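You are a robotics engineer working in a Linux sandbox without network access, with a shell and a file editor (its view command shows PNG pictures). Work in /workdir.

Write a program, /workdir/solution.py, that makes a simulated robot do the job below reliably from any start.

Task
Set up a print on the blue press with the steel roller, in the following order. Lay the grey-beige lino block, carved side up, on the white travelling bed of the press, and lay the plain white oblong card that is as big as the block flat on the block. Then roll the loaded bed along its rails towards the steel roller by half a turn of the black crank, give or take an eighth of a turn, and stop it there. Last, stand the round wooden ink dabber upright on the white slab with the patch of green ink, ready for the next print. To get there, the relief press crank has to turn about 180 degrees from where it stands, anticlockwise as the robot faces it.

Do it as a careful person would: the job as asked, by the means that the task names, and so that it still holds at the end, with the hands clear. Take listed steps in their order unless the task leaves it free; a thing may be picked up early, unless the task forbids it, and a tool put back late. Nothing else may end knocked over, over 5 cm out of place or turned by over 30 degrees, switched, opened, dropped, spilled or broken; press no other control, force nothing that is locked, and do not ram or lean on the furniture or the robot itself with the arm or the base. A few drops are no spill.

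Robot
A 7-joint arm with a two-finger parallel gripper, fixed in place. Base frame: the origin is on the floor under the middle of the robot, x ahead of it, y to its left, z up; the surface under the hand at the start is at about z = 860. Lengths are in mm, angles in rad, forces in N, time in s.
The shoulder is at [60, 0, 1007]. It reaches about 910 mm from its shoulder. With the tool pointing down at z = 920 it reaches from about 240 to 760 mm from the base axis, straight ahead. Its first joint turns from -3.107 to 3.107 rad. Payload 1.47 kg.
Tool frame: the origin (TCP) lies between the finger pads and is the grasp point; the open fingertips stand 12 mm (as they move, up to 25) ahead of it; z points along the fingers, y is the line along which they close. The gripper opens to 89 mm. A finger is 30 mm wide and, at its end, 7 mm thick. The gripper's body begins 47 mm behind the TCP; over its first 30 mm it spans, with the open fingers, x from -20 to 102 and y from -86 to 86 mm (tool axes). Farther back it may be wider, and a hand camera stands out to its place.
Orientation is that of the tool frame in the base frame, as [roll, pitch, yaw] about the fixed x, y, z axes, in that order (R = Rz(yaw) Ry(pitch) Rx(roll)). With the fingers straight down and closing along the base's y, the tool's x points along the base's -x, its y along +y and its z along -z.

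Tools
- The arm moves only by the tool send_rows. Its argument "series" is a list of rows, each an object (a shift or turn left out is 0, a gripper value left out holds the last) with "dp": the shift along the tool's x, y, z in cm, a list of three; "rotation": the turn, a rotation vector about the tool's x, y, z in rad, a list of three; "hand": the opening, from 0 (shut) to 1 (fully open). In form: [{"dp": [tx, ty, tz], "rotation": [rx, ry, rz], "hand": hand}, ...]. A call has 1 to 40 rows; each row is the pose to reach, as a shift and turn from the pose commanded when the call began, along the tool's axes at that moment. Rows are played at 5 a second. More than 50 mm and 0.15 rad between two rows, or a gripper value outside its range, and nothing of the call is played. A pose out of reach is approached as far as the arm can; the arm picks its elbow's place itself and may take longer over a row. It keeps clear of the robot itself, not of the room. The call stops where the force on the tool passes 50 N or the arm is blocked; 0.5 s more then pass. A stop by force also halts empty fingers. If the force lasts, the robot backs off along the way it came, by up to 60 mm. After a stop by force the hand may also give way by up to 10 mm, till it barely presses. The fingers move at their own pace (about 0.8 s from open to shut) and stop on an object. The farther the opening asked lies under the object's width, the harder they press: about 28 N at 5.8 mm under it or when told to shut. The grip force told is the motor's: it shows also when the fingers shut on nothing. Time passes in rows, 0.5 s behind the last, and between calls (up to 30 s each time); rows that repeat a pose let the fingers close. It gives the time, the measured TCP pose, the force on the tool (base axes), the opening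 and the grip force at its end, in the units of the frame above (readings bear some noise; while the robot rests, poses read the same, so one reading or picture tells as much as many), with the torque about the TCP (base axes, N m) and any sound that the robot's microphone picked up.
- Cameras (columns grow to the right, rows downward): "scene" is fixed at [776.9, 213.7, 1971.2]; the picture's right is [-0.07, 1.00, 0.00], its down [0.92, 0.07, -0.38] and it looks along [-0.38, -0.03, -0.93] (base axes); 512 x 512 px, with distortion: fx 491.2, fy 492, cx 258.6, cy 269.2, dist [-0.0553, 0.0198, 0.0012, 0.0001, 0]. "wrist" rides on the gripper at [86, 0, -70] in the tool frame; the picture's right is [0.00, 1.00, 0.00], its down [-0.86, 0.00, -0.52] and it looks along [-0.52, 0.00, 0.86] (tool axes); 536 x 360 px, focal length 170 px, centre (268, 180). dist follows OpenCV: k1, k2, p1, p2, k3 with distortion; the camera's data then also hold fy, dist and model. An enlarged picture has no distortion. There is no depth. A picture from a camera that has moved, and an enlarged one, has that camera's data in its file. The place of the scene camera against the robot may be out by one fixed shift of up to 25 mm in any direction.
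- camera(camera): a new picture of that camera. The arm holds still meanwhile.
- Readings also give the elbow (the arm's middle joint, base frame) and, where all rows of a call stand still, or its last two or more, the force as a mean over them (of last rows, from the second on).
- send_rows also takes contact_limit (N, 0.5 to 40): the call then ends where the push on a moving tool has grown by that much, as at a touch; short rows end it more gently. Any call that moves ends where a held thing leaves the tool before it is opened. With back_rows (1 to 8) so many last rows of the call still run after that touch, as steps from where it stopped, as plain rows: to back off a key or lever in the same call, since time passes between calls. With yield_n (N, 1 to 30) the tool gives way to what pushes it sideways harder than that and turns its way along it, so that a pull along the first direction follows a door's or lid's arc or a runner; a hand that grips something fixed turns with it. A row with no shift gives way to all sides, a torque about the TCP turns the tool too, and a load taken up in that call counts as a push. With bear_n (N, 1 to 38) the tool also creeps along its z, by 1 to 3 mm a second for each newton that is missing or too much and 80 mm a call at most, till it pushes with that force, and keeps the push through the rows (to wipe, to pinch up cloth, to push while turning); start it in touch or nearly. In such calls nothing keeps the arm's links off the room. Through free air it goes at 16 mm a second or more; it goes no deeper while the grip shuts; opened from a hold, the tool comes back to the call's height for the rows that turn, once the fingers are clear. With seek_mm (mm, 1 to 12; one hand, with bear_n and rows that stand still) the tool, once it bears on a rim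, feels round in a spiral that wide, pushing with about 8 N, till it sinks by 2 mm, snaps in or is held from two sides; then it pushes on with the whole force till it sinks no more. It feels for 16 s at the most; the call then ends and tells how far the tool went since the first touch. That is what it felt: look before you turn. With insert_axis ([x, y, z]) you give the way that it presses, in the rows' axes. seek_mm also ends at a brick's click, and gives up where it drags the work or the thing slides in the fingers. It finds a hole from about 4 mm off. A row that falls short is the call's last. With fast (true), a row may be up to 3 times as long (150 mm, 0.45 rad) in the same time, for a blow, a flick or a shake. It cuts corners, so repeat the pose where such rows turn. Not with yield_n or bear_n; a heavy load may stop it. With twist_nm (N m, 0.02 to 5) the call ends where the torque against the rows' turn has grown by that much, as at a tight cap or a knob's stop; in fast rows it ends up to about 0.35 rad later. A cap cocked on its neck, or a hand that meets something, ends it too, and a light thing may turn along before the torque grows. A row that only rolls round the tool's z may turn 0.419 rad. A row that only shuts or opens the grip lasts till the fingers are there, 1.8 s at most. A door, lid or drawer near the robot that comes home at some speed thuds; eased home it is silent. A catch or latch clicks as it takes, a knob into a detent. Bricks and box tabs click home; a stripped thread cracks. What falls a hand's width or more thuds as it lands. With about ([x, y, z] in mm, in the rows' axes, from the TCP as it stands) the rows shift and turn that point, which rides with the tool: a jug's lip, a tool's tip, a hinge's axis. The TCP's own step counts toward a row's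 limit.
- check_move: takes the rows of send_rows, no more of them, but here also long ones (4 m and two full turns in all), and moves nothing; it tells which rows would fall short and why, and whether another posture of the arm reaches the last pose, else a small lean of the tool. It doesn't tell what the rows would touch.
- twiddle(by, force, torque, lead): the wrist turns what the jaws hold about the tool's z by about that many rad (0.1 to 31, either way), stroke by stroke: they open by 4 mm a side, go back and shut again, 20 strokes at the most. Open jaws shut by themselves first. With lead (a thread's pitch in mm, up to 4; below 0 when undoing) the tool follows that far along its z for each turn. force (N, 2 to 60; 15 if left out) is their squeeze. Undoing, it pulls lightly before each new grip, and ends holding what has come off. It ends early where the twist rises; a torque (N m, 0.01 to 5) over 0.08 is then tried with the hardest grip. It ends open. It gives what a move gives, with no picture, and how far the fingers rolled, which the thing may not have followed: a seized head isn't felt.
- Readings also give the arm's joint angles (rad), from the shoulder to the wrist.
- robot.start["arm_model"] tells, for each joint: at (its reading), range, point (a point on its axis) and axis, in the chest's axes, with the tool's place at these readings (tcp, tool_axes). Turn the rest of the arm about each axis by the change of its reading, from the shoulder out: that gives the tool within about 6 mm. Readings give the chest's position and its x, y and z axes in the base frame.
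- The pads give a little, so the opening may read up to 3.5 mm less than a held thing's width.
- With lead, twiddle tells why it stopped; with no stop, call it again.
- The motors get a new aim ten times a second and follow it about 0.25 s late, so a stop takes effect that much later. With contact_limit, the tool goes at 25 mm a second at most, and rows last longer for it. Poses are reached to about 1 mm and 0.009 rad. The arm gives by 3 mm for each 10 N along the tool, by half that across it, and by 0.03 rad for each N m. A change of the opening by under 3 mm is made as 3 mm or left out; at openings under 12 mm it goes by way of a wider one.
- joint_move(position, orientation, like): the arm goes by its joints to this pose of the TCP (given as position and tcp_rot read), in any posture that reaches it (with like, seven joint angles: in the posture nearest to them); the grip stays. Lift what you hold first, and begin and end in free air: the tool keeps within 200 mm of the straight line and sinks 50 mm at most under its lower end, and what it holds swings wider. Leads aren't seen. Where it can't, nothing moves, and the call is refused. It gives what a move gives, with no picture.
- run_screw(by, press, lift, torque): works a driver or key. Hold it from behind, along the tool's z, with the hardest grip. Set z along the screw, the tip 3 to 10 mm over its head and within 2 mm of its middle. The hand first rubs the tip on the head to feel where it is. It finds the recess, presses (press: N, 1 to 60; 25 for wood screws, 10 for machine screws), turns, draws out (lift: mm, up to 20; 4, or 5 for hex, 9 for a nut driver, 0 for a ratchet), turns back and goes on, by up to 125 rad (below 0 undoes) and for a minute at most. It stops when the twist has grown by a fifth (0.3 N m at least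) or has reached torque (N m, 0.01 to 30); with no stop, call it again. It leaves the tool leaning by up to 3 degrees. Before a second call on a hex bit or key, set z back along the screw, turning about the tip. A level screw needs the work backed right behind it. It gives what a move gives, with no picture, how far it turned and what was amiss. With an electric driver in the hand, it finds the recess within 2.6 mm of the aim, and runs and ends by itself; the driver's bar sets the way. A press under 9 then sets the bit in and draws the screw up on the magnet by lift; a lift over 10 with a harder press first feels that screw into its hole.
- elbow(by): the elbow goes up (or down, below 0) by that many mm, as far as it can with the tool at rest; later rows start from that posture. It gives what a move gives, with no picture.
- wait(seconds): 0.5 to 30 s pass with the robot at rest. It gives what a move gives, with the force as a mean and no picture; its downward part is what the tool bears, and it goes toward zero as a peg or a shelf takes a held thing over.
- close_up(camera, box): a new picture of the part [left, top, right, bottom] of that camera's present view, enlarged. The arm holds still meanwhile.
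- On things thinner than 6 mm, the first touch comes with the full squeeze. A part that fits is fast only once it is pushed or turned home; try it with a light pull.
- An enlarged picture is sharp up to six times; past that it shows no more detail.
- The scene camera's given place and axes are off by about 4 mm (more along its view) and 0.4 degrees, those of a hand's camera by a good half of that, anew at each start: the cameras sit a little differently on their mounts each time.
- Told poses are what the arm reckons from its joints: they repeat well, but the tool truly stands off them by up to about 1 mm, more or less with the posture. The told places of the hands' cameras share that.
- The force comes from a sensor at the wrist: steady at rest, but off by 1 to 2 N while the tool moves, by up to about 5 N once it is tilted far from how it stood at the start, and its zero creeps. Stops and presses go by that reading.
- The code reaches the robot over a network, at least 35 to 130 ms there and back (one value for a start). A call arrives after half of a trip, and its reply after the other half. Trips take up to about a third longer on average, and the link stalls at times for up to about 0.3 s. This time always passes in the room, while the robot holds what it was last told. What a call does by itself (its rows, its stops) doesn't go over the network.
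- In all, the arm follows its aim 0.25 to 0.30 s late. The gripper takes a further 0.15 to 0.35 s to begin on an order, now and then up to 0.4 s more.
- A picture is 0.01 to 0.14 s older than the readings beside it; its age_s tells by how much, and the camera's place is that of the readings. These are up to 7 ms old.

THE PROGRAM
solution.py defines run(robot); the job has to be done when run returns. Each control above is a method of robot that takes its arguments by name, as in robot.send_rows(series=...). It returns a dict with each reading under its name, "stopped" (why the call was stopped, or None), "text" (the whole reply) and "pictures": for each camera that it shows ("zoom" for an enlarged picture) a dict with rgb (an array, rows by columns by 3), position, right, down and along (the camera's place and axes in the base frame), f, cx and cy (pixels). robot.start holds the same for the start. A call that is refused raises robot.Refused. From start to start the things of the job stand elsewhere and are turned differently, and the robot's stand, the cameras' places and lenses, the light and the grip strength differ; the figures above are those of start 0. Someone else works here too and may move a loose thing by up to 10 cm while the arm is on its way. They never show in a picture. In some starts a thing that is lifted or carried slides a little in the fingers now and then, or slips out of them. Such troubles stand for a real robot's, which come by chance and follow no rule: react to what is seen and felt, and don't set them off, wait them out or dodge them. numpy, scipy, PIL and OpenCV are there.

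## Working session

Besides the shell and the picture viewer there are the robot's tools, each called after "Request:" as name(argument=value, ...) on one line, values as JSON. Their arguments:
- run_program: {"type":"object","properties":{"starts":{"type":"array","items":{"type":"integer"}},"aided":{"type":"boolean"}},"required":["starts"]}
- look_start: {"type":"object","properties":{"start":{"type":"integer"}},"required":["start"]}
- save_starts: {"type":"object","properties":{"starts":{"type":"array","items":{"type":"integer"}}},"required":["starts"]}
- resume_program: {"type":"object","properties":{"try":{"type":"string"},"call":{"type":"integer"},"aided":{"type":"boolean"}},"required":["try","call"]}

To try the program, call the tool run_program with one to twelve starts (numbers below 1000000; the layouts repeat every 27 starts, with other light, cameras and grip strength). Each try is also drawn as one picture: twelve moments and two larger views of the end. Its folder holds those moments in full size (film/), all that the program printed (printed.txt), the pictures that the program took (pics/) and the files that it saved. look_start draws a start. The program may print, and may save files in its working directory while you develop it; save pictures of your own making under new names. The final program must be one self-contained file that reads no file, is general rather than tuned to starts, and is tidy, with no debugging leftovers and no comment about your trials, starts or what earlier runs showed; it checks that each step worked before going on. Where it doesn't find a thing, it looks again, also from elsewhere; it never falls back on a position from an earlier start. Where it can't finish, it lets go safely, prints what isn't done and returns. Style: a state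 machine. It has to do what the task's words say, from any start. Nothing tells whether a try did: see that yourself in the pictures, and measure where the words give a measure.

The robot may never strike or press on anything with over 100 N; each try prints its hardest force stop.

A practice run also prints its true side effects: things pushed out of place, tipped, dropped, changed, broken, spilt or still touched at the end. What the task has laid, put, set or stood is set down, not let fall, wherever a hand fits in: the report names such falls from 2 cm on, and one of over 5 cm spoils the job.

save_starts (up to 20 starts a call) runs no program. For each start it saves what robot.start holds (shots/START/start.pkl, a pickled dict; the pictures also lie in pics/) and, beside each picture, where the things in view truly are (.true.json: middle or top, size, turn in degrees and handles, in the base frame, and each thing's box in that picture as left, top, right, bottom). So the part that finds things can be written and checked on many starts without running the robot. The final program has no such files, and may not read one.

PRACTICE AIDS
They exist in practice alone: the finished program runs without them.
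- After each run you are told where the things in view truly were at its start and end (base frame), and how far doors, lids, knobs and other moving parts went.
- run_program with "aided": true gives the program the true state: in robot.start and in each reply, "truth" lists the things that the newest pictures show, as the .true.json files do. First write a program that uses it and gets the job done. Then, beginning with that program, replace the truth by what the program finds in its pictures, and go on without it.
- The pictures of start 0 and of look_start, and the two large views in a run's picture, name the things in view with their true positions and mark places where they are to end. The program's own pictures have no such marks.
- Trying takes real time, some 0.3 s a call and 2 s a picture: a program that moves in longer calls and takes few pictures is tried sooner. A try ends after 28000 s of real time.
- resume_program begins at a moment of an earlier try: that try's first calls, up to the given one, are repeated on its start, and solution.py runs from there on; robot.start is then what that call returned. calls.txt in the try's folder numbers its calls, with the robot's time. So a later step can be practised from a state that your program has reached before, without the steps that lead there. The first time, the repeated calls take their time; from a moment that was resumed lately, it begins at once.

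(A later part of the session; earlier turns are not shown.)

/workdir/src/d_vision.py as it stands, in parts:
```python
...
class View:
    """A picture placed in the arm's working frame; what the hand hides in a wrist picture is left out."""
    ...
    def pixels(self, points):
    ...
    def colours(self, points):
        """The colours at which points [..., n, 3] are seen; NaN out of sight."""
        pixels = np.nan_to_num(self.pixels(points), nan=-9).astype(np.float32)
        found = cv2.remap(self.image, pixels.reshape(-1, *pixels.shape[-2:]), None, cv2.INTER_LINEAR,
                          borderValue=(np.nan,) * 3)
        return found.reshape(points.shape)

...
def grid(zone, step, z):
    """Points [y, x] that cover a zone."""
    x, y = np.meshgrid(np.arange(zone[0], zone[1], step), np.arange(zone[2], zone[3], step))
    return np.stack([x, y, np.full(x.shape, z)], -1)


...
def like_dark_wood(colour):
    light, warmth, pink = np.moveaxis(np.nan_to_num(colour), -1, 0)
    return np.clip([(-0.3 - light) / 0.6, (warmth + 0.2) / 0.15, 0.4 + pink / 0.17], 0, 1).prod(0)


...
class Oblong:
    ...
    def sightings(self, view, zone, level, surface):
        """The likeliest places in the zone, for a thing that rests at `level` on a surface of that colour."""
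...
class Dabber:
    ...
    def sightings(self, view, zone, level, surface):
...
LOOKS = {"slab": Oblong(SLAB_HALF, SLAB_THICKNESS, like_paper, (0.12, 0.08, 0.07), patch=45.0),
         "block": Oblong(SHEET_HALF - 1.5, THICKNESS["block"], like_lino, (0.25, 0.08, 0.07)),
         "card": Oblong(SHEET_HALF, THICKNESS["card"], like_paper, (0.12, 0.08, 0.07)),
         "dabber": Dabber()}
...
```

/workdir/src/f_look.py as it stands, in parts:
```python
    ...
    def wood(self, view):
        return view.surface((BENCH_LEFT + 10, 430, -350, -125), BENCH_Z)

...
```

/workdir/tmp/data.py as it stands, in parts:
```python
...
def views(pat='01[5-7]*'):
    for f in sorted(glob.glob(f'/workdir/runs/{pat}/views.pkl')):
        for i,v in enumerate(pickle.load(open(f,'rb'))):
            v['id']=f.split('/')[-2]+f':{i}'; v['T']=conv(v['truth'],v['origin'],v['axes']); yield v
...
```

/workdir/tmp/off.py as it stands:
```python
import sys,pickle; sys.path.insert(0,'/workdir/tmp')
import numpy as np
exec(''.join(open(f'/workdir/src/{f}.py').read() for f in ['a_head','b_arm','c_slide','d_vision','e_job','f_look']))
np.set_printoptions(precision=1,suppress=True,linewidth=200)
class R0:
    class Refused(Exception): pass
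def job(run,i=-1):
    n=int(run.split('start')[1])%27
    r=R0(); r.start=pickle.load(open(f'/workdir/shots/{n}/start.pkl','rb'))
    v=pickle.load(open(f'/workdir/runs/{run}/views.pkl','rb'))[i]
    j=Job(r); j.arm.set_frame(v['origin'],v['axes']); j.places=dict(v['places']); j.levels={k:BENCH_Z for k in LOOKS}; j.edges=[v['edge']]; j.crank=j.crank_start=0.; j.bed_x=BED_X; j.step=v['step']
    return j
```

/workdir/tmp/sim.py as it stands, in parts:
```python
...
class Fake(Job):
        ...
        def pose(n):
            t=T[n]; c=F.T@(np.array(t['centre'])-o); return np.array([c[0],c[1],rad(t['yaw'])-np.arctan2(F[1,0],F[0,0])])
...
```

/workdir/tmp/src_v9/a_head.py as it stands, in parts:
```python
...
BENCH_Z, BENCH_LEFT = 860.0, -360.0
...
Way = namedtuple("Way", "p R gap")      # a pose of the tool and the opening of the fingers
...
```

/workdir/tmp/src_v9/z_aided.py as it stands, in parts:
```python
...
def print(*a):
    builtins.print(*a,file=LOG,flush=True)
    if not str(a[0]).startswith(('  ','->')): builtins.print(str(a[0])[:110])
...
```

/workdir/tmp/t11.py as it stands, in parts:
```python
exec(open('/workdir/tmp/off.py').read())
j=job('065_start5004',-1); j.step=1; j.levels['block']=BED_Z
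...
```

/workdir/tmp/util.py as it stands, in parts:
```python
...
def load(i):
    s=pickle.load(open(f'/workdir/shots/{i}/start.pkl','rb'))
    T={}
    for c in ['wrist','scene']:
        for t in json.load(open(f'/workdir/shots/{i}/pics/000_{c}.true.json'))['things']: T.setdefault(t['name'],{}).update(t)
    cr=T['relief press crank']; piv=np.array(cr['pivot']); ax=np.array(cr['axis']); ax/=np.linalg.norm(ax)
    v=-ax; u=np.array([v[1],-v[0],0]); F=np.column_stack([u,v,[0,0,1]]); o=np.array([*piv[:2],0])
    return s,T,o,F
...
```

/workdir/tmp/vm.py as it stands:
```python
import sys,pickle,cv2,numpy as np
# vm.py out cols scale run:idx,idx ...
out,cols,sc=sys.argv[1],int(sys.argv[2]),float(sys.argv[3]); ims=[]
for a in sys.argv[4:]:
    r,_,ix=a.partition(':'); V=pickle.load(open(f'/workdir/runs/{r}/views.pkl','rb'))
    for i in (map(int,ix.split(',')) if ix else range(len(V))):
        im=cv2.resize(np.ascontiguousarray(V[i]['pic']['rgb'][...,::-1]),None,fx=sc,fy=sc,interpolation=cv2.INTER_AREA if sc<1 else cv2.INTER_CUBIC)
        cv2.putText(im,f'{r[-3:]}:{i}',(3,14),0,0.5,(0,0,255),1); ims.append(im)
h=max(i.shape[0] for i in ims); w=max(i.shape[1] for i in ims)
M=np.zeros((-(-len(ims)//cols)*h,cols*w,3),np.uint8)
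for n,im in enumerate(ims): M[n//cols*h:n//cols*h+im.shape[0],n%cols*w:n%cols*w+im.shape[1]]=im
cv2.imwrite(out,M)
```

Request:
run_program(starts=[2051,3031,5004,1112,5012,5013,5014,5015,5016,5017,5018,5019])

```text
start 2051: the program ran to its end; ended at 329 s after 188 calls; force stops 0; side effects: none; picture: runs/071_start2051/film.png
truly, at the start (base frame, mm): lino block middle [464.0, -13.0, 863.0], turned -93.0 degrees; relief press bed top top [670.0, 253.0, 946.0], turned -90.0 degrees; printing card middle [380.0, 220.0, 860.0], turned -89.0 degrees; relief press crank middle [662.0, 90.0, 984.0], turned to 0.0 degrees (shut 0.0, open 667.0); ink dabber middle [494.0, 403.0, 907.0], turned -121.0 degrees; ink slab middle [374.0, -215.0, 864.0], turned -135.0 degrees; flower press screw middle [530.0, -440.0, 1033.0], turned to 0.0 degrees (shut 0.0, open 1440.0); cosmos blossom middle [370.0, -380.0, 862.0], turned 0.0 degrees
truly, at the end (base frame, mm): relief press bed top top [670.0, 164.0, 946.0], turned -90.0 degrees; printing card middle [671.0, 168.0, 953.0], turned -88.0 degrees; relief press crank middle [662.0, 90.0, 976.0], turned to 181.4 degrees (shut 0.0, open 667.0); ink dabber middle [375.0, -215.0, 915.0], turned -175.0 degrees; ink slab middle [374.0, -215.0, 864.0], turned -135.0 degrees; cosmos blossom middle [370.0, -380.0, 862.0], turned 0.0 degrees; flower press screw middle [530.0, -440.0, 1033.0], turned to 0.0 degrees (shut 0.0, open 1440.0); cosmos blossom middle [370.0, -450.0, 862.0], turned 0.0 degrees; flower press platen middle [530.0, -440.0, 926.0], slid to 0.0 (shut 0.0, open 33.0)
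truly, parts that move: relief press crank turns from 0 (shut) to 667 (open) degrees: 0 at the start, 0 to 181.4 on the way, 181.4 at the end; flower press screw turns from 0 (shut) to 1440 (open) degrees: 0 at the start, 0 to 0 on the way, 0 at the end; relief press bed slides from 0 (shut) to 326 (open) mm: 0 at the start, 0 to 88.7 on the way, 88.7 at the end; tenth drying rack leaf turns from 0 (shut) to 40 (open) degrees: -0 at the start, -0 to -0 on the way, -0 at the end; ninth drying rack leaf turns from 0 (shut) to 40 (open) degrees: -0 at the start, -0 to -0 on the way, -0 at the end; flower press platen slides from 0 (shut) to 33 (open) mm: 0 at the start, 0 to 0 on the way, 0 at the end; lino drawer slides from 0 (shut) to 416 (open) mm: 0 at the start, 0 to 0 on the way, 0 at the end; card drawer slides from 0 (shut) to 416 (open) mm: 0 at the start, 0 to 0 on the way, 0 at the end
Done: the block and the card lie on the bed, the crank is turned and the dabber stands on the ink.
{'slide_0': 3}

start 3031: the program ran to its end; ended at 294 s after 171 calls; force stops 0; side effects: none; picture: runs/071_start3031/film.png
truly, at the start (base frame, mm): lino block middle [457.0, -66.0, 863.0], turned -49.0 degrees; relief press bed top top [578.0, 299.0, 946.0], turned -45.0 degrees; printing card middle [396.0, 71.0, 860.0], turned -44.0 degrees; relief press crank middle [687.0, 178.0, 984.0], turned to 0.0 degrees (shut 0.0, open 667.0); ink dabber middle [373.0, 269.0, 907.0], turned -50.0 degrees; ink slab middle [759.0, -140.0, 864.0], turned -130.0 degrees
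truly, at the end (base frame, mm): lino block middle [635.0, 244.0, 949.0], turned -45.0 degrees; relief press bed top top [639.0, 238.0, 946.0], turned -45.0 degrees; printing card middle [634.0, 242.0, 953.0], turned -46.0 degrees; relief press crank middle [687.0, 178.0, 976.0], turned to 176.3 degrees (shut 0.0, open 667.0); ink dabber middle [760.0, -139.0, 915.0], turned -56.0 degrees; ink slab middle [759.0, -140.0, 864.0], turned -130.0 degrees; cosmos blossom middle [813.0, -361.0, 862.0], turned 45.0 degrees; flower press screw middle [969.0, -290.0, 1033.0], turned to 0.0 degrees (shut 0.0, open 1440.0)
truly, parts that move: relief press crank turns from 0 (shut) to 667 (open) degrees: 0 at the start, 0 to 176.3 on the way, 176.3 at the end; relief press bed slides from 0 (shut) to 326 (open) mm: 0 at the start, 0 to 86.2 on the way, 86.2 at the end; lino drawer slides from 0 (shut) to 416 (open) mm: 0 at the start, 0 to 0 on the way, 0 at the end; tenth drying rack leaf turns from 0 (shut) to 40 (open) degrees: -0 at the start, -0 to -0 on the way, -0 at the end; ninth drying rack leaf turns from 0 (shut) to 40 (open) degrees: -0 at the start, -0 to -0 on the way, -0 at the end; eighth drying rack leaf turns from 0 (shut) to 40 (open) degrees: -0 at the start, -0 to -0 on the way, -0 at the end; card drawer slides from 0 (shut) to 416 (open) mm: 0 at the start, 0 to 0 on the way, 0 at the end; seventh drying rack leaf turns from 0 (shut) to 40 (open) degrees: -0 at the start, -0 to -0 on the way, -0 at the end
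Done: the block and the card lie on the bed, the crank is turned and the dabber stands on the ink.
{'lay_sh1': 2}

start 5004: the program ran to its end; ended at 553 s after 336 calls; force stops 0; side effects: none; picture: runs/071_start5004/film.png
truly, at the start (base frame, mm): lino block middle [624.0, 0.0, 863.0], turned 5.0 degrees; relief press bed top top [613.0, 405.0, 946.0], turned -45.0 degrees; printing card middle [431.0, 177.0, 860.0], turned -44.0 degrees; relief press crank middle [722.0, 284.0, 984.0], turned to 0.0 degrees (shut 0.0, open 667.0); ink dabber middle [380.0, 344.0, 907.0], turned -47.0 degrees; ink slab middle [724.0, -143.0, 864.0], turned -157.0 degrees
truly, at the end (base frame, mm): lino block middle [673.0, 346.0, 949.0], turned -45.0 degrees; relief press bed top top [675.0, 343.0, 946.0], turned -45.0 degrees; printing card middle [671.0, 348.0, 953.0], turned -45.0 degrees; relief press crank middle [722.0, 284.0, 976.0], turned to 180.0 degrees (shut 0.0, open 667.0); ink dabber middle [723.0, -144.0, 915.0], turned -68.0 degrees; ink slab middle [724.0, -143.0, 864.0], turned -157.0 degrees; cosmos blossom middle [848.0, -255.0, 862.0], turned 45.0 degrees; flower press screw middle [1004.0, -184.0, 1033.0], turned to 0.0 degrees (shut 0.0, open 1440.0)
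truly, parts that move: relief press crank turns from 0 (shut) to 667 (open) degrees: 0 at the start, 0 to 180 on the way, 180 at the end; relief press bed slides from 0 (shut) to 326 (open) mm: 0 at the start, 0 to 88 on the way, 88 at the end; lino drawer slides from 0 (shut) to 416 (open) mm: 0 at the start, 0 to 0 on the way, 0 at the end; tenth drying rack leaf turns from 0 (shut) to 40 (open) degrees: -0 at the start, -0 to -0 on the way, -0 at the end; ninth drying rack leaf turns from 0 (shut) to 40 (open) degrees: -0 at the start, -0 to -0 on the way, -0 at the end; eighth drying rack leaf turns from 0 (shut) to 40 (open) degrees: -0 at the start, -0 to -0 on the way, -0 at the end; flower press platen slides from 0 (shut) to 33 (open) mm: 0 at the start, 0 to 0 on the way, 0 at the end; flower press screw turns from 0 (shut) to 1440 (open) degrees: 0 at the start, 0 to 0 on the way, 0 at the end
lay_sheet: stopped in row 14: the held thing left the tool; the commanded pose is now the measured one
lay_sheet: stopped in row 26: the held thing left the tool; the commanded pose is now the measured one
Done: the block and the card lie on the bed, the crank is turned and the dabber stands on the ink.
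{'slide_0': 2, 'slide_1': 6, 'lay_sh1': 2, 'recove1': 2, 'move_d3': 2}

start 1112: the program ran to its end; ended at 470 s after 267 calls; force stops 0; side effects: none; picture: runs/071_start1112/film.png
truly, at the start (base frame, mm): lino block middle [514.0, -303.0, 863.0], turned -45.0 degrees; relief press bed top top [720.0, 3.0, 946.0], turned -90.0 degrees; printing card middle [430.0, -30.0, 860.0], turned -89.0 degrees; relief press crank middle [712.0, -160.0, 984.0], turned to 0.0 degrees (shut 0.0, open 667.0); ink dabber middle [574.0, 151.0, 907.0], turned -163.0 degrees; ink slab middle [476.0, -507.0, 864.0], turned -151.0 degrees
truly, at the end (base frame, mm): lino block middle [722.0, -80.0, 949.0], turned -89.0 degrees; relief press bed top top [720.0, -82.0, 946.0], turned -90.0 degrees; printing card middle [722.0, -84.0, 953.0], turned -89.0 degrees; relief press crank middle [712.0, -160.0, 976.0], turned to 174.7 degrees (shut 0.0, open 667.0); ink dabber middle [475.0, -506.0, 915.0], turned 120.0 degrees; ink slab middle [476.0, -507.0, 864.0], turned -151.0 degrees; cosmos blossom middle [420.0, -630.0, 862.0], turned 0.0 degrees; flower press screw middle [580.0, -690.0, 1033.0], turned to 0.0 degrees (shut 0.0, open 1440.0); cosmos blossom middle [420.0, -700.0, 862.0], turned 0.0 degrees; flower press platen middle [580.0, -690.0, 926.0], slid to 0.0 (shut 0.0, open 33.0)
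truly, parts that move: relief press crank turns from 0 (shut) to 667 (open) degrees: 0 at the start, 0 to 174.7 on the way, 174.7 at the end; relief press bed slides from 0 (shut) to 326 (open) mm: 0 at the start, 0 to 85.4 on the way, 85.4 at the end; lino drawer slides from 0 (shut) to 416 (open) mm: 0 at the start, 0 to 0 on the way, 0 at the end; tenth drying rack leaf turns from 0 (shut) to 40 (open) degrees: -0 at the start, -0 to -0 on the way, -0 at the end; ninth drying rack leaf turns from 0 (shut) to 40 (open) degrees: -0 at the start, -0 to -0 on the way, -0 at the end; eighth drying rack leaf turns from 0 (shut) to 40 (open) degrees: -0 at the start, -0 to -0 on the way, -0 at the end; flower press screw turns from 0 (shut) to 1440 (open) degrees: 0 at the start, 0 to 0 on the way, 0 at the end; flower press platen slides from 0 (shut) to 33 (open) mm: 0 at the start, 0 to 0 on the way, 0 at the end
lay_sheet: stopped in row 24: the held thing left the tool; the commanded pose is now the measured one
Done: the block and the card lie on the bed, the crank is turned and the dabber stands on the ink.
{'slide_0': 4, 'lay_sh0': 2, 'part_s0': 2, 'slide_1': 2}

start 5012: the program ran to its end; ended at 360 s after 214 calls; force stops 0; side effects: none; picture: runs/071_start5012/film.png
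truly, at the start (base frame, mm): lino block middle [586.0, 33.0, 863.0], turned -142.0 degrees; relief press bed top top [613.0, 405.0, 946.0], turned -45.0 degrees; printing card middle [431.0, 177.0, 860.0], turned -44.0 degrees; relief press crank middle [722.0, 284.0, 984.0], turned to 0.0 degrees (shut 0.0, open 667.0); ink dabber middle [413.0, 385.0, 907.0], turned -24.0 degrees; ink slab middle [692.0, -81.0, 864.0], turned 125.0 degrees
truly, at the end (base frame, mm): lino block middle [673.0, 348.0, 949.0], turned 134.0 degrees; relief press bed top top [675.0, 343.0, 946.0], turned -45.0 degrees; printing card middle [673.0, 345.0, 953.0], turned -48.0 degrees; relief press crank middle [722.0, 284.0, 976.0], turned to 178.6 degrees (shut 0.0, open 667.0); ink dabber middle [691.0, -82.0, 915.0], turned -26.0 degrees; ink slab middle [692.0, -81.0, 864.0], turned 125.0 degrees; cosmos blossom middle [848.0, -255.0, 862.0], turned 45.0 degrees
truly, parts that move: relief press crank turns from 0 (shut) to 667 (open) degrees: 0 at the start, 0 to 178.6 on the way, 178.6 at the end; relief press bed slides from 0 (shut) to 326 (open) mm: 0 at the start, 0 to 87.3 on the way, 87.3 at the end; tenth drying rack leaf turns from 0 (shut) to 40 (open) degrees: -0 at the start, -0 to -0 on the way, -0 at the end; ninth drying rack leaf turns from 0 (shut) to 40 (open) degrees: -0 at the start, -0 to -0 on the way, -0 at the end; eighth drying rack leaf turns from 0 (shut) to 40 (open) degrees: -0 at the start, -0 to -0 on the way, -0 at the end; flower press platen slides from 0 (shut) to 33 (open) mm: 0 at the start, 0 to 0 on the way, 0 at the end; lino drawer slides from 0 (shut) to 416 (open) mm: 0 at the start, 0 to 0 on the way, 0 at the end; seventh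 drying rack leaf turns from 0 (shut) to 40 (open) degrees: -0 at the start, -0 to -0 on the way, -0 at the end
Done: the block and the card lie on the bed, the crank is turned and the dabber stands on the ink.
{'slide_0': 3, 'lay_sh0': 2, 'slide_1': 2}

start 5013: the program ran to its end; ended at 365 s after 205 calls; force stops 0; side effects: none; picture: runs/071_start5013/film.png
truly, at the start (base frame, mm): lino block middle [303.0, -214.0, 863.0], turned -86.0 degrees; relief press bed top top [620.0, -47.0, 946.0], turned -90.0 degrees; printing card middle [330.0, -80.0, 860.0], turned -89.0 degrees; relief press crank middle [612.0, -210.0, 984.0], turned to 0.0 degrees (shut 0.0, open 667.0); ink dabber middle [438.0, 25.0, 907.0], turned -1.0 degrees; ink slab middle [360.0, -553.0, 864.0], turned -159.0 degrees; flower press screw middle [480.0, -740.0, 1033.0], turned to 0.0 degrees (shut 0.0, open 1440.0)
truly, at the end (base frame, mm): lino block middle [619.0, -130.0, 949.0], turned -91.0 degrees; relief press bed top top [620.0, -134.0, 946.0], turned -90.0 degrees; printing card middle [618.0, -133.0, 953.0], turned -92.0 degrees; relief press crank middle [612.0, -210.0, 976.0], turned to 177.4 degrees (shut 0.0, open 667.0); ink dabber middle [358.0, -554.0, 915.0], turned -7.0 degrees; ink slab middle [360.0, -553.0, 864.0], turned -159.0 degrees; cosmos blossom middle [320.0, -680.0, 862.0], turned 0.0 degrees; flower press screw middle [480.0, -740.0, 1033.0], turned to 0.0 degrees (shut 0.0, open 1440.0); cosmos blossom middle [320.0, -750.0, 862.0], turned 0.0 degrees; flower press platen middle [480.0, -740.0, 926.0], slid to 0.0 (shut 0.0, open 33.0)
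truly, parts that move: relief press crank turns from 0 (shut) to 667 (open) degrees: 0 at the start, 0 to 177.4 on the way, 177.4 at the end; flower press screw turns from 0 (shut) to 1440 (open) degrees: 0 at the start, 0 to 0 on the way, 0 at the end; relief press bed slides from 0 (shut) to 326 (open) mm: 0 at the start, 0 to 86.7 on the way, 86.7 at the end; tenth drying rack leaf turns from 0 (shut) to 40 (open) degrees: -0 at the start, -0 to -0 on the way, -0 at the end; ninth drying rack leaf turns from 0 (shut) to 40 (open) degrees: -0 at the start, -0 to -0 on the way, -0 at the end; eighth drying rack leaf turns from 0 (shut) to 40 (open) degrees: -0 at the start, -0 to -0 on the way, -0 at the end; flower press platen slides from 0 (shut) to 33 (open) mm: 0 at the start, 0 to 0 on the way, 0 at the end; lino drawer slides from 0 (shut) to 416 (open) mm: 0 at the start, 0 to 0 on the way, 0 at the end
Done: the block and the card lie on the bed, the crank is turned and the dabber stands on the ink.
{'slide_0': 3, 'slide_1': 2}

start 5014: the program ran to its end; ended at 274 s after 158 calls; force stops 0; side effects: none; picture: runs/071_start5014/film.png
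truly, at the start (base frame, mm): lino block middle [677.0, 60.0, 863.0], turned -21.0 degrees; relief press bed top top [719.0, 370.0, 946.0], turned -45.0 degrees; printing card middle [537.0, 141.0, 860.0], turned -44.0 degrees; relief press crank middle [829.0, 248.0, 984.0], turned to 0.0 degrees (shut 0.0, open 667.0); ink dabber middle [495.0, 342.0, 907.0], turned -99.0 degrees; ink slab middle [838.0, -49.0, 864.0], turned -46.0 degrees
truly, at the end (base frame, mm): lino block middle [784.0, 316.0, 949.0], turned -46.0 degrees; relief press bed top top [782.0, 307.0, 946.0], turned -45.0 degrees; printing card middle [785.0, 314.0, 953.0], turned -47.0 degrees; relief press crank middle [829.0, 248.0, 976.0], turned to 182.7 degrees (shut 0.0, open 667.0); ink dabber middle [838.0, -49.0, 915.0], turned -168.0 degrees; ink slab middle [838.0, -49.0, 864.0], turned -46.0 degrees
truly, parts that move: relief press crank turns from 0 (shut) to 667 (open) degrees: 0 at the start, 0 to 182.7 on the way, 182.7 at the end; relief press bed slides from 0 (shut) to 326 (open) mm: 0 at the start, 0 to 89.3 on the way, 89.3 at the end; lino drawer slides from 0 (shut) to 416 (open) mm: 0 at the start, 0 to 0 on the way, 0 at the end; tenth drying rack leaf turns from 0 (shut) to 40 (open) degrees: -0 at the start, -0 to -0 on the way, -0 at the end; ninth drying rack leaf turns from 0 (shut) to 40 (open) degrees: -0 at the start, -0 to -0 on the way, -0 at the end; eighth drying rack leaf turns from 0 (shut) to 40 (open) degrees: -0 at the start, -0 to -0 on the way, -0 at the end; card drawer slides from 0 (shut) to 416 (open) mm: 0 at the start, 0 to 0 on the way, 0 at the end; seventh drying rack leaf turns from 0 (shut) to 40 (open) degrees: -0 at the start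, -0 to -0 on the way, -0 at the end
Done: the block and the card lie on the bed, the crank is turned and the dabber stands on the ink.
{}

start 5015: the program ran to its end; ended at 308 s after 174 calls; force stops 0; side effects: none; picture: runs/071_start5015/film.png
truly, at the start (base frame, mm): lino block middle [510.0, 8.0, 863.0], turned -144.0 degrees; relief press bed top top [578.0, 370.0, 946.0], turned -45.0 degrees; printing card middle [396.0, 141.0, 860.0], turned -44.0 degrees; relief press crank middle [687.0, 249.0, 984.0], turned to 0.0 degrees (shut 0.0, open 667.0); ink dabber middle [356.0, 394.0, 907.0], turned 123.0 degrees; ink slab middle [661.0, -118.0, 864.0], turned 163.0 degrees; relief press bed middle [578.0, 370.0, 940.0], slid to 0.0 (shut 0.0, open 326.0)
truly, at the end (base frame, mm): lino block middle [634.0, 317.0, 949.0], turned 134.0 degrees; relief press bed top top [638.0, 309.0, 946.0], turned -45.0 degrees; printing card middle [634.0, 315.0, 953.0], turned -46.0 degrees; relief press crank middle [687.0, 249.0, 976.0], turned to 174.2 degrees (shut 0.0, open 667.0); ink dabber middle [662.0, -118.0, 915.0], turned 43.0 degrees; ink slab middle [661.0, -118.0, 864.0], turned 163.0 degrees; cosmos blossom middle [813.0, -290.0, 862.0], turned 45.0 degrees; flower press screw middle [969.0, -219.0, 1033.0], turned to 0.0 degrees (shut 0.0, open 1440.0)
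truly, parts that move: relief press crank turns from 0 (shut) to 667 (open) degrees: 0 at the start, 0 to 174.2 on the way, 174.2 at the end; relief press bed slides from 0 (shut) to 326 (open) mm: 0 at the start, 0 to 85.1 on the way, 85.1 at the end; tenth drying rack leaf turns from 0 (shut) to 40 (open) degrees: -0 at the start, -0 to -0 on the way, -0 at the end; ninth drying rack leaf turns from 0 (shut) to 40 (open) degrees: -0 at the start, -0 to -0 on the way, -0 at the end; eighth drying rack leaf turns from 0 (shut) to 40 (open) degrees: -0 at the start, -0 to -0 on the way, -0 at the end; lino drawer slides from 0 (shut) to 416 (open) mm: 0 at the start, 0 to 0 on the way, 0 at the end; seventh drying rack leaf turns from 0 (shut) to 40 (open) degrees: -0 at the start, -0 to -0 on the way, -0 at the end; card drawer slides from 0 (shut) to 416 (open) mm: 0 at the start, 0 to 0 on the way, 0 at the end
Done: the block and the card lie on the bed, the crank is turned and the dabber stands on the ink.
{'slide_1': 2}

start 5016: the program ran to its end; ended at 67 s after 60 calls; force stops 0; side effects: none; picture: runs/071_start5016/film.png
truly, at the start (base frame, mm): lino block middle [535.0, 33.0, 863.0], turned -131.0 degrees; relief press bed top top [613.0, 334.0, 946.0], turned -45.0 degrees; printing card middle [431.0, 106.0, 860.0], turned -44.0 degrees; relief press crank middle [722.0, 213.0, 984.0], turned to 0.0 degrees (shut 0.0, open 667.0); ink dabber middle [419.0, 380.0, 907.0], turned -107.0 degrees; ink slab middle [783.0, -149.0, 864.0], turned -70.0 degrees
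truly, at the end (base frame, mm): lino block middle [535.0, 33.0, 863.0], turned -131.0 degrees; relief press bed top top [613.0, 334.0, 946.0], turned -45.0 degrees; printing card middle [431.0, 106.0, 860.0], turned -44.0 degrees; relief press crank middle [722.0, 213.0, 984.0], turned to 0.0 degrees (shut 0.0, open 667.0); ink dabber middle [419.0, 380.0, 907.0], turned -107.0 degrees; ink slab middle [783.0, -149.0, 864.0], turned -70.0 degrees; cosmos blossom middle [848.0, -325.0, 862.0], turned 45.0 degrees; flower press screw middle [1004.0, -255.0, 1033.0], turned to 0.0 degrees (shut 0.0, open 1440.0); flower press platen middle [1004.0, -255.0, 926.0], slid to 0.0 (shut 0.0, open 33.0); cosmos blossom middle [898.0, -375.0, 862.0], turned 45.0 degrees
truly, parts that move: relief press crank turns from 0 (shut) to 667 (open) degrees: 0 at the start, 0 to 0 on the way, 0 at the end; relief press bed slides from 0 (shut) to 326 (open) mm: 0 at the start, 0 to 0 on the way, 0 at the end; lino drawer slides from 0 (shut) to 416 (open) mm: 0 at the start, 0 to 0 on the way, 0 at the end; tenth drying rack leaf turns from 0 (shut) to 40 (open) degrees: -0 at the start, -0 to -0 on the way, -0 at the end; ninth drying rack leaf turns from 0 (shut) to 40 (open) degrees: -0 at the start, -0 to -0 on the way, -0 at the end; eighth drying rack leaf turns from 0 (shut) to 40 (open) degrees: -0 at the start, -0 to -0 on the way, -0 at the end; seventh drying rack leaf turns from 0 (shut) to 40 (open) degrees: -0 at the start, -0 to -0 on the way, -0 at the end; flower press screw turns from 0 (shut) to 1440 (open) degrees: 0 at the start, 0 to 0 on the way, 0 at the end
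Not finished (the dabber is nowhere to be seen): the block is not laid on the bed; the card is not laid on the
{}

start 5017: the program ran to its end; ended at 303 s after 173 calls; force stops 0; side effects: none; picture: runs/071_start5017/film.png
truly, at the start (base frame, mm): lino block middle [566.0, 42.0, 863.0], turned 45.0 degrees; relief press bed top top [648.0, 370.0, 946.0], turned -45.0 degrees; printing card middle [467.0, 141.0, 860.0], turned -44.0 degrees; relief press crank middle [758.0, 248.0, 984.0], turned to 0.0 degrees (shut 0.0, open 667.0); ink dabber middle [423.0, 290.0, 907.0], turned -71.0 degrees; ink slab middle [809.0, -214.0, 864.0], turned 110.0 degrees
truly, at the end (base frame, mm): lino block middle [707.0, 313.0, 949.0], turned -46.0 degrees; relief press bed top top [709.0, 309.0, 946.0], turned -45.0 degrees; printing card middle [707.0, 310.0, 953.0], turned -46.0 degrees; relief press crank middle [758.0, 249.0, 976.0], turned to 174.4 degrees (shut 0.0, open 667.0); ink dabber middle [809.0, -213.0, 915.0], turned -81.0 degrees; ink slab middle [809.0, -214.0, 864.0], turned 110.0 degrees; cosmos blossom middle [884.0, -290.0, 862.0], turned 45.0 degrees
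truly, parts that move: relief press crank turns from 0 (shut) to 667 (open) degrees: 0 at the start, 0 to 174.8 on the way, 174.4 at the end; relief press bed slides from 0 (shut) to 326 (open) mm: 0 at the start, 0 to 85.4 on the way, 85.3 at the end; tenth drying rack leaf turns from 0 (shut) to 40 (open) degrees: -0 at the start, -0 to -0 on the way, -0 at the end; ninth drying rack leaf turns from 0 (shut) to 40 (open) degrees: -0 at the start, -0 to -0 on the way, -0 at the end; eighth drying rack leaf turns from 0 (shut) to 40 (open) degrees: -0 at the start, -0 to -0 on the way, -0 at the end; flower press platen slides from 0 (shut) to 33 (open) mm: 0 at the start, 0 to 0 on the way, 0 at the end; lino drawer slides from 0 (shut) to 416 (open) mm: 0 at the start, 0 to 0 on the way, 0 at the end; seventh drying rack leaf turns from 0 (shut) to 40 (open) degrees: -0 at the start, -0 to -0 on the way, -0 at the end
Done: the block and the card lie on the bed, the crank is turned and the dabber stands on the ink.
{'slide_1': 2}

start 5018: the program ran to its end; ended at 346 s after 188 calls; force stops 0; side effects: none; picture: runs/071_start5018/film.png
truly, at the start (base frame, mm): lino block middle [480.0, 128.0, 863.0], turned -45.0 degrees; relief press bed top top [542.0, 476.0, 946.0], turned -45.0 degrees; printing card middle [361.0, 247.0, 860.0], turned -44.0 degrees; relief press crank middle [652.0, 355.0, 984.0], turned to 0.0 degrees (shut 0.0, open 667.0); ink dabber middle [249.0, 321.0, 907.0], turned 70.0 degrees; ink slab middle [639.0, -72.0, 864.0], turned 75.0 degrees
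truly, at the end (base frame, mm): lino block middle [601.0, 419.0, 949.0], turned -45.0 degrees; relief press bed top top [604.0, 414.0, 946.0], turned -45.0 degrees; printing card middle [603.0, 418.0, 953.0], turned -45.0 degrees; relief press crank middle [652.0, 355.0, 976.0], turned to 177.3 degrees (shut 0.0, open 667.0); ink dabber middle [637.0, -71.0, 915.0], turned 68.0 degrees; ink slab middle [639.0, -72.0, 864.0], turned 75.0 degrees; cosmos blossom middle [778.0, -184.0, 862.0], turned 45.0 degrees; flower press screw middle [933.0, -113.0, 1033.0], turned to 0.0 degrees (shut 0.0, open 1440.0); cosmos blossom middle [827.0, -234.0, 862.0], turned 45.0 degrees; flower press platen middle [933.0, -113.0, 926.0], slid to 0.0 (shut 0.0, open 33.0)
truly, parts that move: relief press crank turns from 0 (shut) to 667 (open) degrees: 0 at the start, 0 to 177.3 on the way, 177.3 at the end; relief press bed slides from 0 (shut) to 326 (open) mm: 0 at the start, 0 to 86.7 on the way, 86.7 at the end; tenth drying rack leaf turns from 0 (shut) to 40 (open) degrees: -0 at the start, -0 to -0 on the way, -0 at the end; ninth drying rack leaf turns from 0 (shut) to 40 (open) degrees: -0 at the start, -0 to -0 on the way, -0 at the end; eighth drying rack leaf turns from 0 (shut) to 40 (open) degrees: -0 at the start, -0 to -0 on the way, -0 at the end; lino drawer slides from 0 (shut) to 416 (open) mm: 0 at the start, 0 to 0 on the way, 0 at the end; seventh drying rack leaf turns from 0 (shut) to 40 (open) degrees: -0 at the start, -0 to -0 on the way, -0 at the end; card drawer slides from 0 (shut) to 416 (open) mm: 0 at the start, 0 to 0 on the way, 0 at the end
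Done: the block and the card lie on the bed, the crank is turned and the dabber stands on the ink.
{'slide_1': 3}

start 5019: the program ran to its end; ended at 275 s after 158 calls; force stops 0; side effects: none; picture: runs/071_start5019/film.png
truly, at the start (base frame, mm): lino block middle [527.0, 10.0, 863.0], turned -170.0 degrees; relief press bed top top [578.0, 299.0, 946.0], turned -45.0 degrees; printing card middle [396.0, 71.0, 860.0], turned -44.0 degrees; relief press crank middle [687.0, 178.0, 984.0], turned to 0.0 degrees (shut 0.0, open 667.0); ink dabber middle [339.0, 259.0, 907.0], turned 117.0 degrees; ink slab middle [745.0, -151.0, 864.0], turned 36.0 degrees; relief press bed middle [578.0, 299.0, 940.0], slid to 0.0 (shut 0.0, open 326.0); tenth drying rack leaf middle [293.0, 618.0, 1065.0], turned to -0.0 degrees (shut 0.0, open 40.0); poster painting middle [276.0, 601.0, 984.0], its own corners [[112.0, 606.0, 984.0], [313.0, 441.0, 983.0], [440.0, 596.0, 984.0], [239.0, 761.0, 983.0]], 100% lying open; ninth drying rack leaf middle [293.0, 618.0, 980.0], turned to -0.0 degrees (shut 0.0, open 40.0); ink pot middle [725.0, 329.0, 1447.0], turned -56.0 degrees
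truly, at the end (base frame, mm): lino block middle [637.0, 241.0, 949.0], turned 135.0 degrees; relief press bed top top [639.0, 237.0, 946.0], turned -45.0 degrees; printing card middle [638.0, 237.0, 953.0], turned -46.0 degrees; relief press crank middle [687.0, 178.0, 976.0], turned to 178.2 degrees (shut 0.0, open 667.0); ink dabber middle [744.0, -151.0, 915.0], turned 74.0 degrees; ink slab middle [745.0, -151.0, 864.0], turned 36.0 degrees; cosmos blossom middle [813.0, -361.0, 862.0], turned 45.0 degrees; flower press screw middle [969.0, -290.0, 1033.0], turned to 0.0 degrees (shut 0.0, open 1440.0)
truly, parts that move: relief press crank turns from 0 (shut) to 667 (open) degrees: 0 at the start, 0 to 178.2 on the way, 178.2 at the end; relief press bed slides from 0 (shut) to 326 (open) mm: 0 at the start, 0 to 87.1 on the way, 87.1 at the end; tenth drying rack leaf turns from 0 (shut) to 40 (open) degrees: -0 at the start, -0 to -0 on the way, -0 at the end; ninth drying rack leaf turns from 0 (shut) to 40 (open) degrees: -0 at the start, -0 to -0 on the way, -0 at the end; lino drawer slides from 0 (shut) to 416 (open) mm: 0 at the start, 0 to 0 on the way, 0 at the end; eighth drying rack leaf turns from 0 (shut) to 40 (open) degrees: -0 at the start, -0 to -0 on the way, -0 at the end; card drawer slides from 0 (shut) to 416 (open) mm: 0 at the start, 0 to 0 on the way, 0 at the end; seventh drying rack leaf turns from 0 (shut) to 40 (open) degrees: -0 at the start, -0 to -0 on the way, -0 at the end
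Done: the block and the card lie on the bed, the crank is turned and the dabber stands on the ink.
{}
```

```bash
cd /workdir; cat runs/071_start5016/log.txt | cut -c1-170; grep -n -A8 "move_dabber" runs/071_start5004/log.txt | cut -c1-150 | head -30; python - <<'E'
import pickle
V=pickle.load(open('/workdir/runs/071_start5016/views.pkl','rb'))
for i,v in enumerate(V): print(i,v['calls'][:3],v['here'][0].round(),list(v['places']))
E
python tmp/vm.py tmp/o.png 3 0.8 071_start5016:6,7,8,9,10,11,12,13,14
```

```text
  crank -0 bed -162.2 
  camera [ 1.   2.  -2.9] shoulder [-316.8 -627.2 1007. ]
  bench False dabber - z860 edge -377.8 up True
   grip 89 88.9 0.1
Not finished (the dabber is nowhere to be seen): the block is not laid on the bed; the card is not laid on the block; the crank is not turned by half a turn; the dabber d
78:-> move_dabber (step 3, t=472)
79-   approach 6/42 q [ 0.8 -0.1  0.1  2.1 -0.2  1.1  1.1]
80-   grip 0 26.4 25.5
81-   feel True 7.5
82-   grip 60 60.3 0.0
83--> find_dabber (step 3, t=500)
84-  bench True slab [ 302.7 -308.6   68.2] z860 edge -377.8 up True
85-  dabber [ 282.7 -310.6    0. ] z868
86:-> move_dabber (step 3, t=513)
87-   approach 6/42 q [-0.2  0.4  0.   1.3  0.   1.1 -0.1]
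88-   grip 0 26.7 25.9
89-   feel True -1.0
90-   grip 60 60.0 0.1
91--> find_dabber (step 3, t=537)
92-  bench True slab [ 302.9 -308.6   68.3] z860 edge -377.9 up True
93-  dabber [ 301.9 -308.6    0. ] z868
94--> finish (step 4, t=550)
0 ['find_press'] [ 306.   96. 1209.] []
1 ['view', 'find_press'] [ 306.   96. 1209.] []
2 ['view', 'look', 'measure_press'] [-1.000e+00 -2.070e+02  1.189e+03] []
3 ['view', 'look', 'measure_press'] [ -90.  -92. 1149.] []
4 ['view', 'look', 'measure_press'] [-248.  -58. 1148.] []
5 ['view', 'look', 'locate_crank'] [-130. -188. 1168.] []
6 ['view', 'look', 'survey_bench'] [  30. -318. 1172.] []
7 ['view', 'look', 'locate_on_bench'] [  29. -328. 1121.] ['slab', 'block', 'card']
8 ['view', 'look', 'locate_on_bench'] [-249. -225. 1062.] ['slab', 'block', 'card']
9 ['view', 'look', 'locate_on_bench'] [-337. -234. 1061.] ['slab', 'block', 'card']
10 ['view', 'look', 'locate_on_bench'] [-221. -328. 1123.] ['slab', 'block', 'card']
11 ['view', 'look', 'locate_on_bench'] [ 260. -402. 1090.] ['slab', 'block', 'card']
12 ['view', 'look', 'locate_on_bench'] [  83. -302. 1122.] ['slab', 'block', 'card']
13 ['view', 'look', 'locate_on_bench'] [-167. -302. 1122.] ['slab', 'block', 'card']
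14 ['view', 'look', 'locate_on_bench'] [ 249. -326. 1123.] ['slab', 'block', 'card']
```

View /workdir/tmp/o.png

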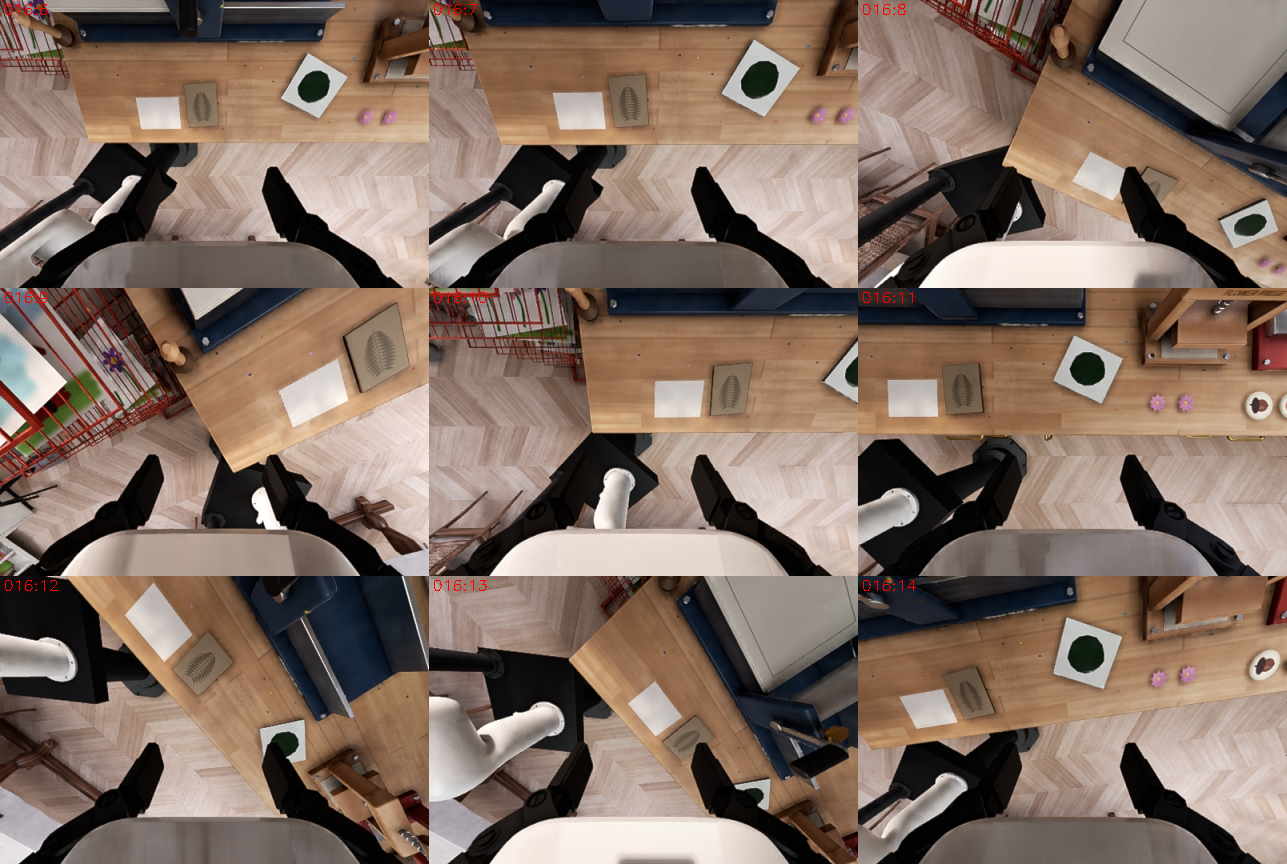

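```bash
cd /workdir; cat >> tmp/off.py <<'E'
class FakeArm:
    def __init__(s,v): s.axes,s.origin,s.camera_error=v['axes'],v['origin'],v['error']; s.here=Way(*v['here']); s.reply={'finger_gap':v['gap']}
def views(run): return pickle.load(open(f'/workdir/runs/{run}/views.pkl','rb'))
def mkview(v): return View(v['pic'],FakeArm(v))
E
cat > tmp/t12.py <<'E'
exec(open('/workdir/tmp/off.py').read())
run='071_start5016'; j=job(run); V=views(run)
for i in range(6,15):
    v=mkview(V[i]); zone=(BENCH_LEFT+12,420,j.edge-20,-40)
    s=list(LOOKS['dabber'].sightings(v,zone,BENCH_Z,j.wood(v)))
    print(i,v.eye.round(),j.wood(v).round(2).tolist(),[(o.pose[:2].round().tolist(),round(float(o.match),2),round(float(o.support),2),round(float(o.seen),2)) for o in s if o.match>.3])
tiles=[]
for i in (8,9,10,13):
    v=mkview(V[i]); g=grid((-400,-270,-170,-40),.5,BENCH_Z+12)[::-1]
    px=np.nan_to_num(v.pixels(g),nan=-9).astype(np.float32)
    im=cv2.remap(V[i]['pic']['rgb'],px,None,cv2.INTER_LINEAR); ev=like_dark_wood(v.colours(g)-j.wood(v))
    tiles.append(np.vstack([im,np.repeat((ev*255).astype(np.uint8)[...,None],3,2)]))
cv2.imwrite('/workdir/tmp/o.png',np.hstack(tiles)[...,::-1])
E
python tmp/t12.py
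```

```text
6 [  32. -250. 1263.] [4.869999885559082, 0.5299999713897705, -0.009999999776482582] [([-326.0, -108.0], 0.49, 0.75, 1.0), ([422.0, -90.0], 0.45, 0.43, 1.0), ([-326.0, -108.0], 0.49, 0.75, 1.0)]
7 [  31. -260. 1212.] [4.829999923706055, 0.5299999713897705, -0.009999999776482582] [([420.0, -97.0], 0.48, 0.5, 0.77), ([-312.0, -95.0], 0.51, 0.67, 0.8), ([-344.0, -98.0], 0.46, 0.18, 0.79), ([-340.0, -100.0], 0.42, 0.46, 0.93)]
8 [-280. -163. 1153.] [4.889999866485596, 0.47999998927116394, -0.009999999776482582] [([-310.0, -95.0], 0.52, 0.5, 1.0), ([-334.0, -105.0], 0.55, 0.77, 1.0), ([-325.0, -109.0], 0.39, 0.38, 1.0)]
9 [-302. -175. 1152.] [4.960000038146973, 0.49000000953674316, -0.0] [([-308.0, -95.0], 0.36, 0.54, 1.0), ([-364.0, -114.0], 0.5, 0.5, 1.0), ([-310.0, -29.0], 0.35, 0.14, 1.0), ([-332.0, -106.0], 0.46, 0.75, 1.0)]
10 [-219. -260. 1214.] [4.860000133514404, 0.5099999904632568, -0.009999999776482582] [([-355.0, -122.0], 0.41, 0.5, 1.0), ([-310.0, -93.0], 0.44, 0.38, 0.93), ([-339.0, -102.0], 0.43, 0.4, 1.0), ([-306.0, -100.0], 0.34, 0.5, 1.0)]
11 [ 261. -363. 1197.] [4.730000019073486, 0.5699999928474426, -0.009999999776482582] []
12 [  31. -258. 1213.] [4.880000114440918, 0.5099999904632568, -0.009999999776482582] [([422.0, -88.0], 0.44, 0.54, 1.0), ([-29.0, -55.0], 0.34, 0.58, 0.8), ([-32.0, -55.0], 0.34, 0.91, 0.73)]
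13 [-219. -257. 1214.] [4.769999980926514, 0.550000011920929, -0.0] [([-310.0, -95.0], 0.38, 0.45, 0.79), ([415.0, -87.0], 0.39, 0.36, 1.0), ([-324.0, -112.0], 0.37, 0.73, 0.73)]
14 [ 260. -259. 1214.] [4.75, 0.5699999928474426, -0.009999999776482582] [([436.0, -118.0], 0.31, 0.5, 0.8)]
```

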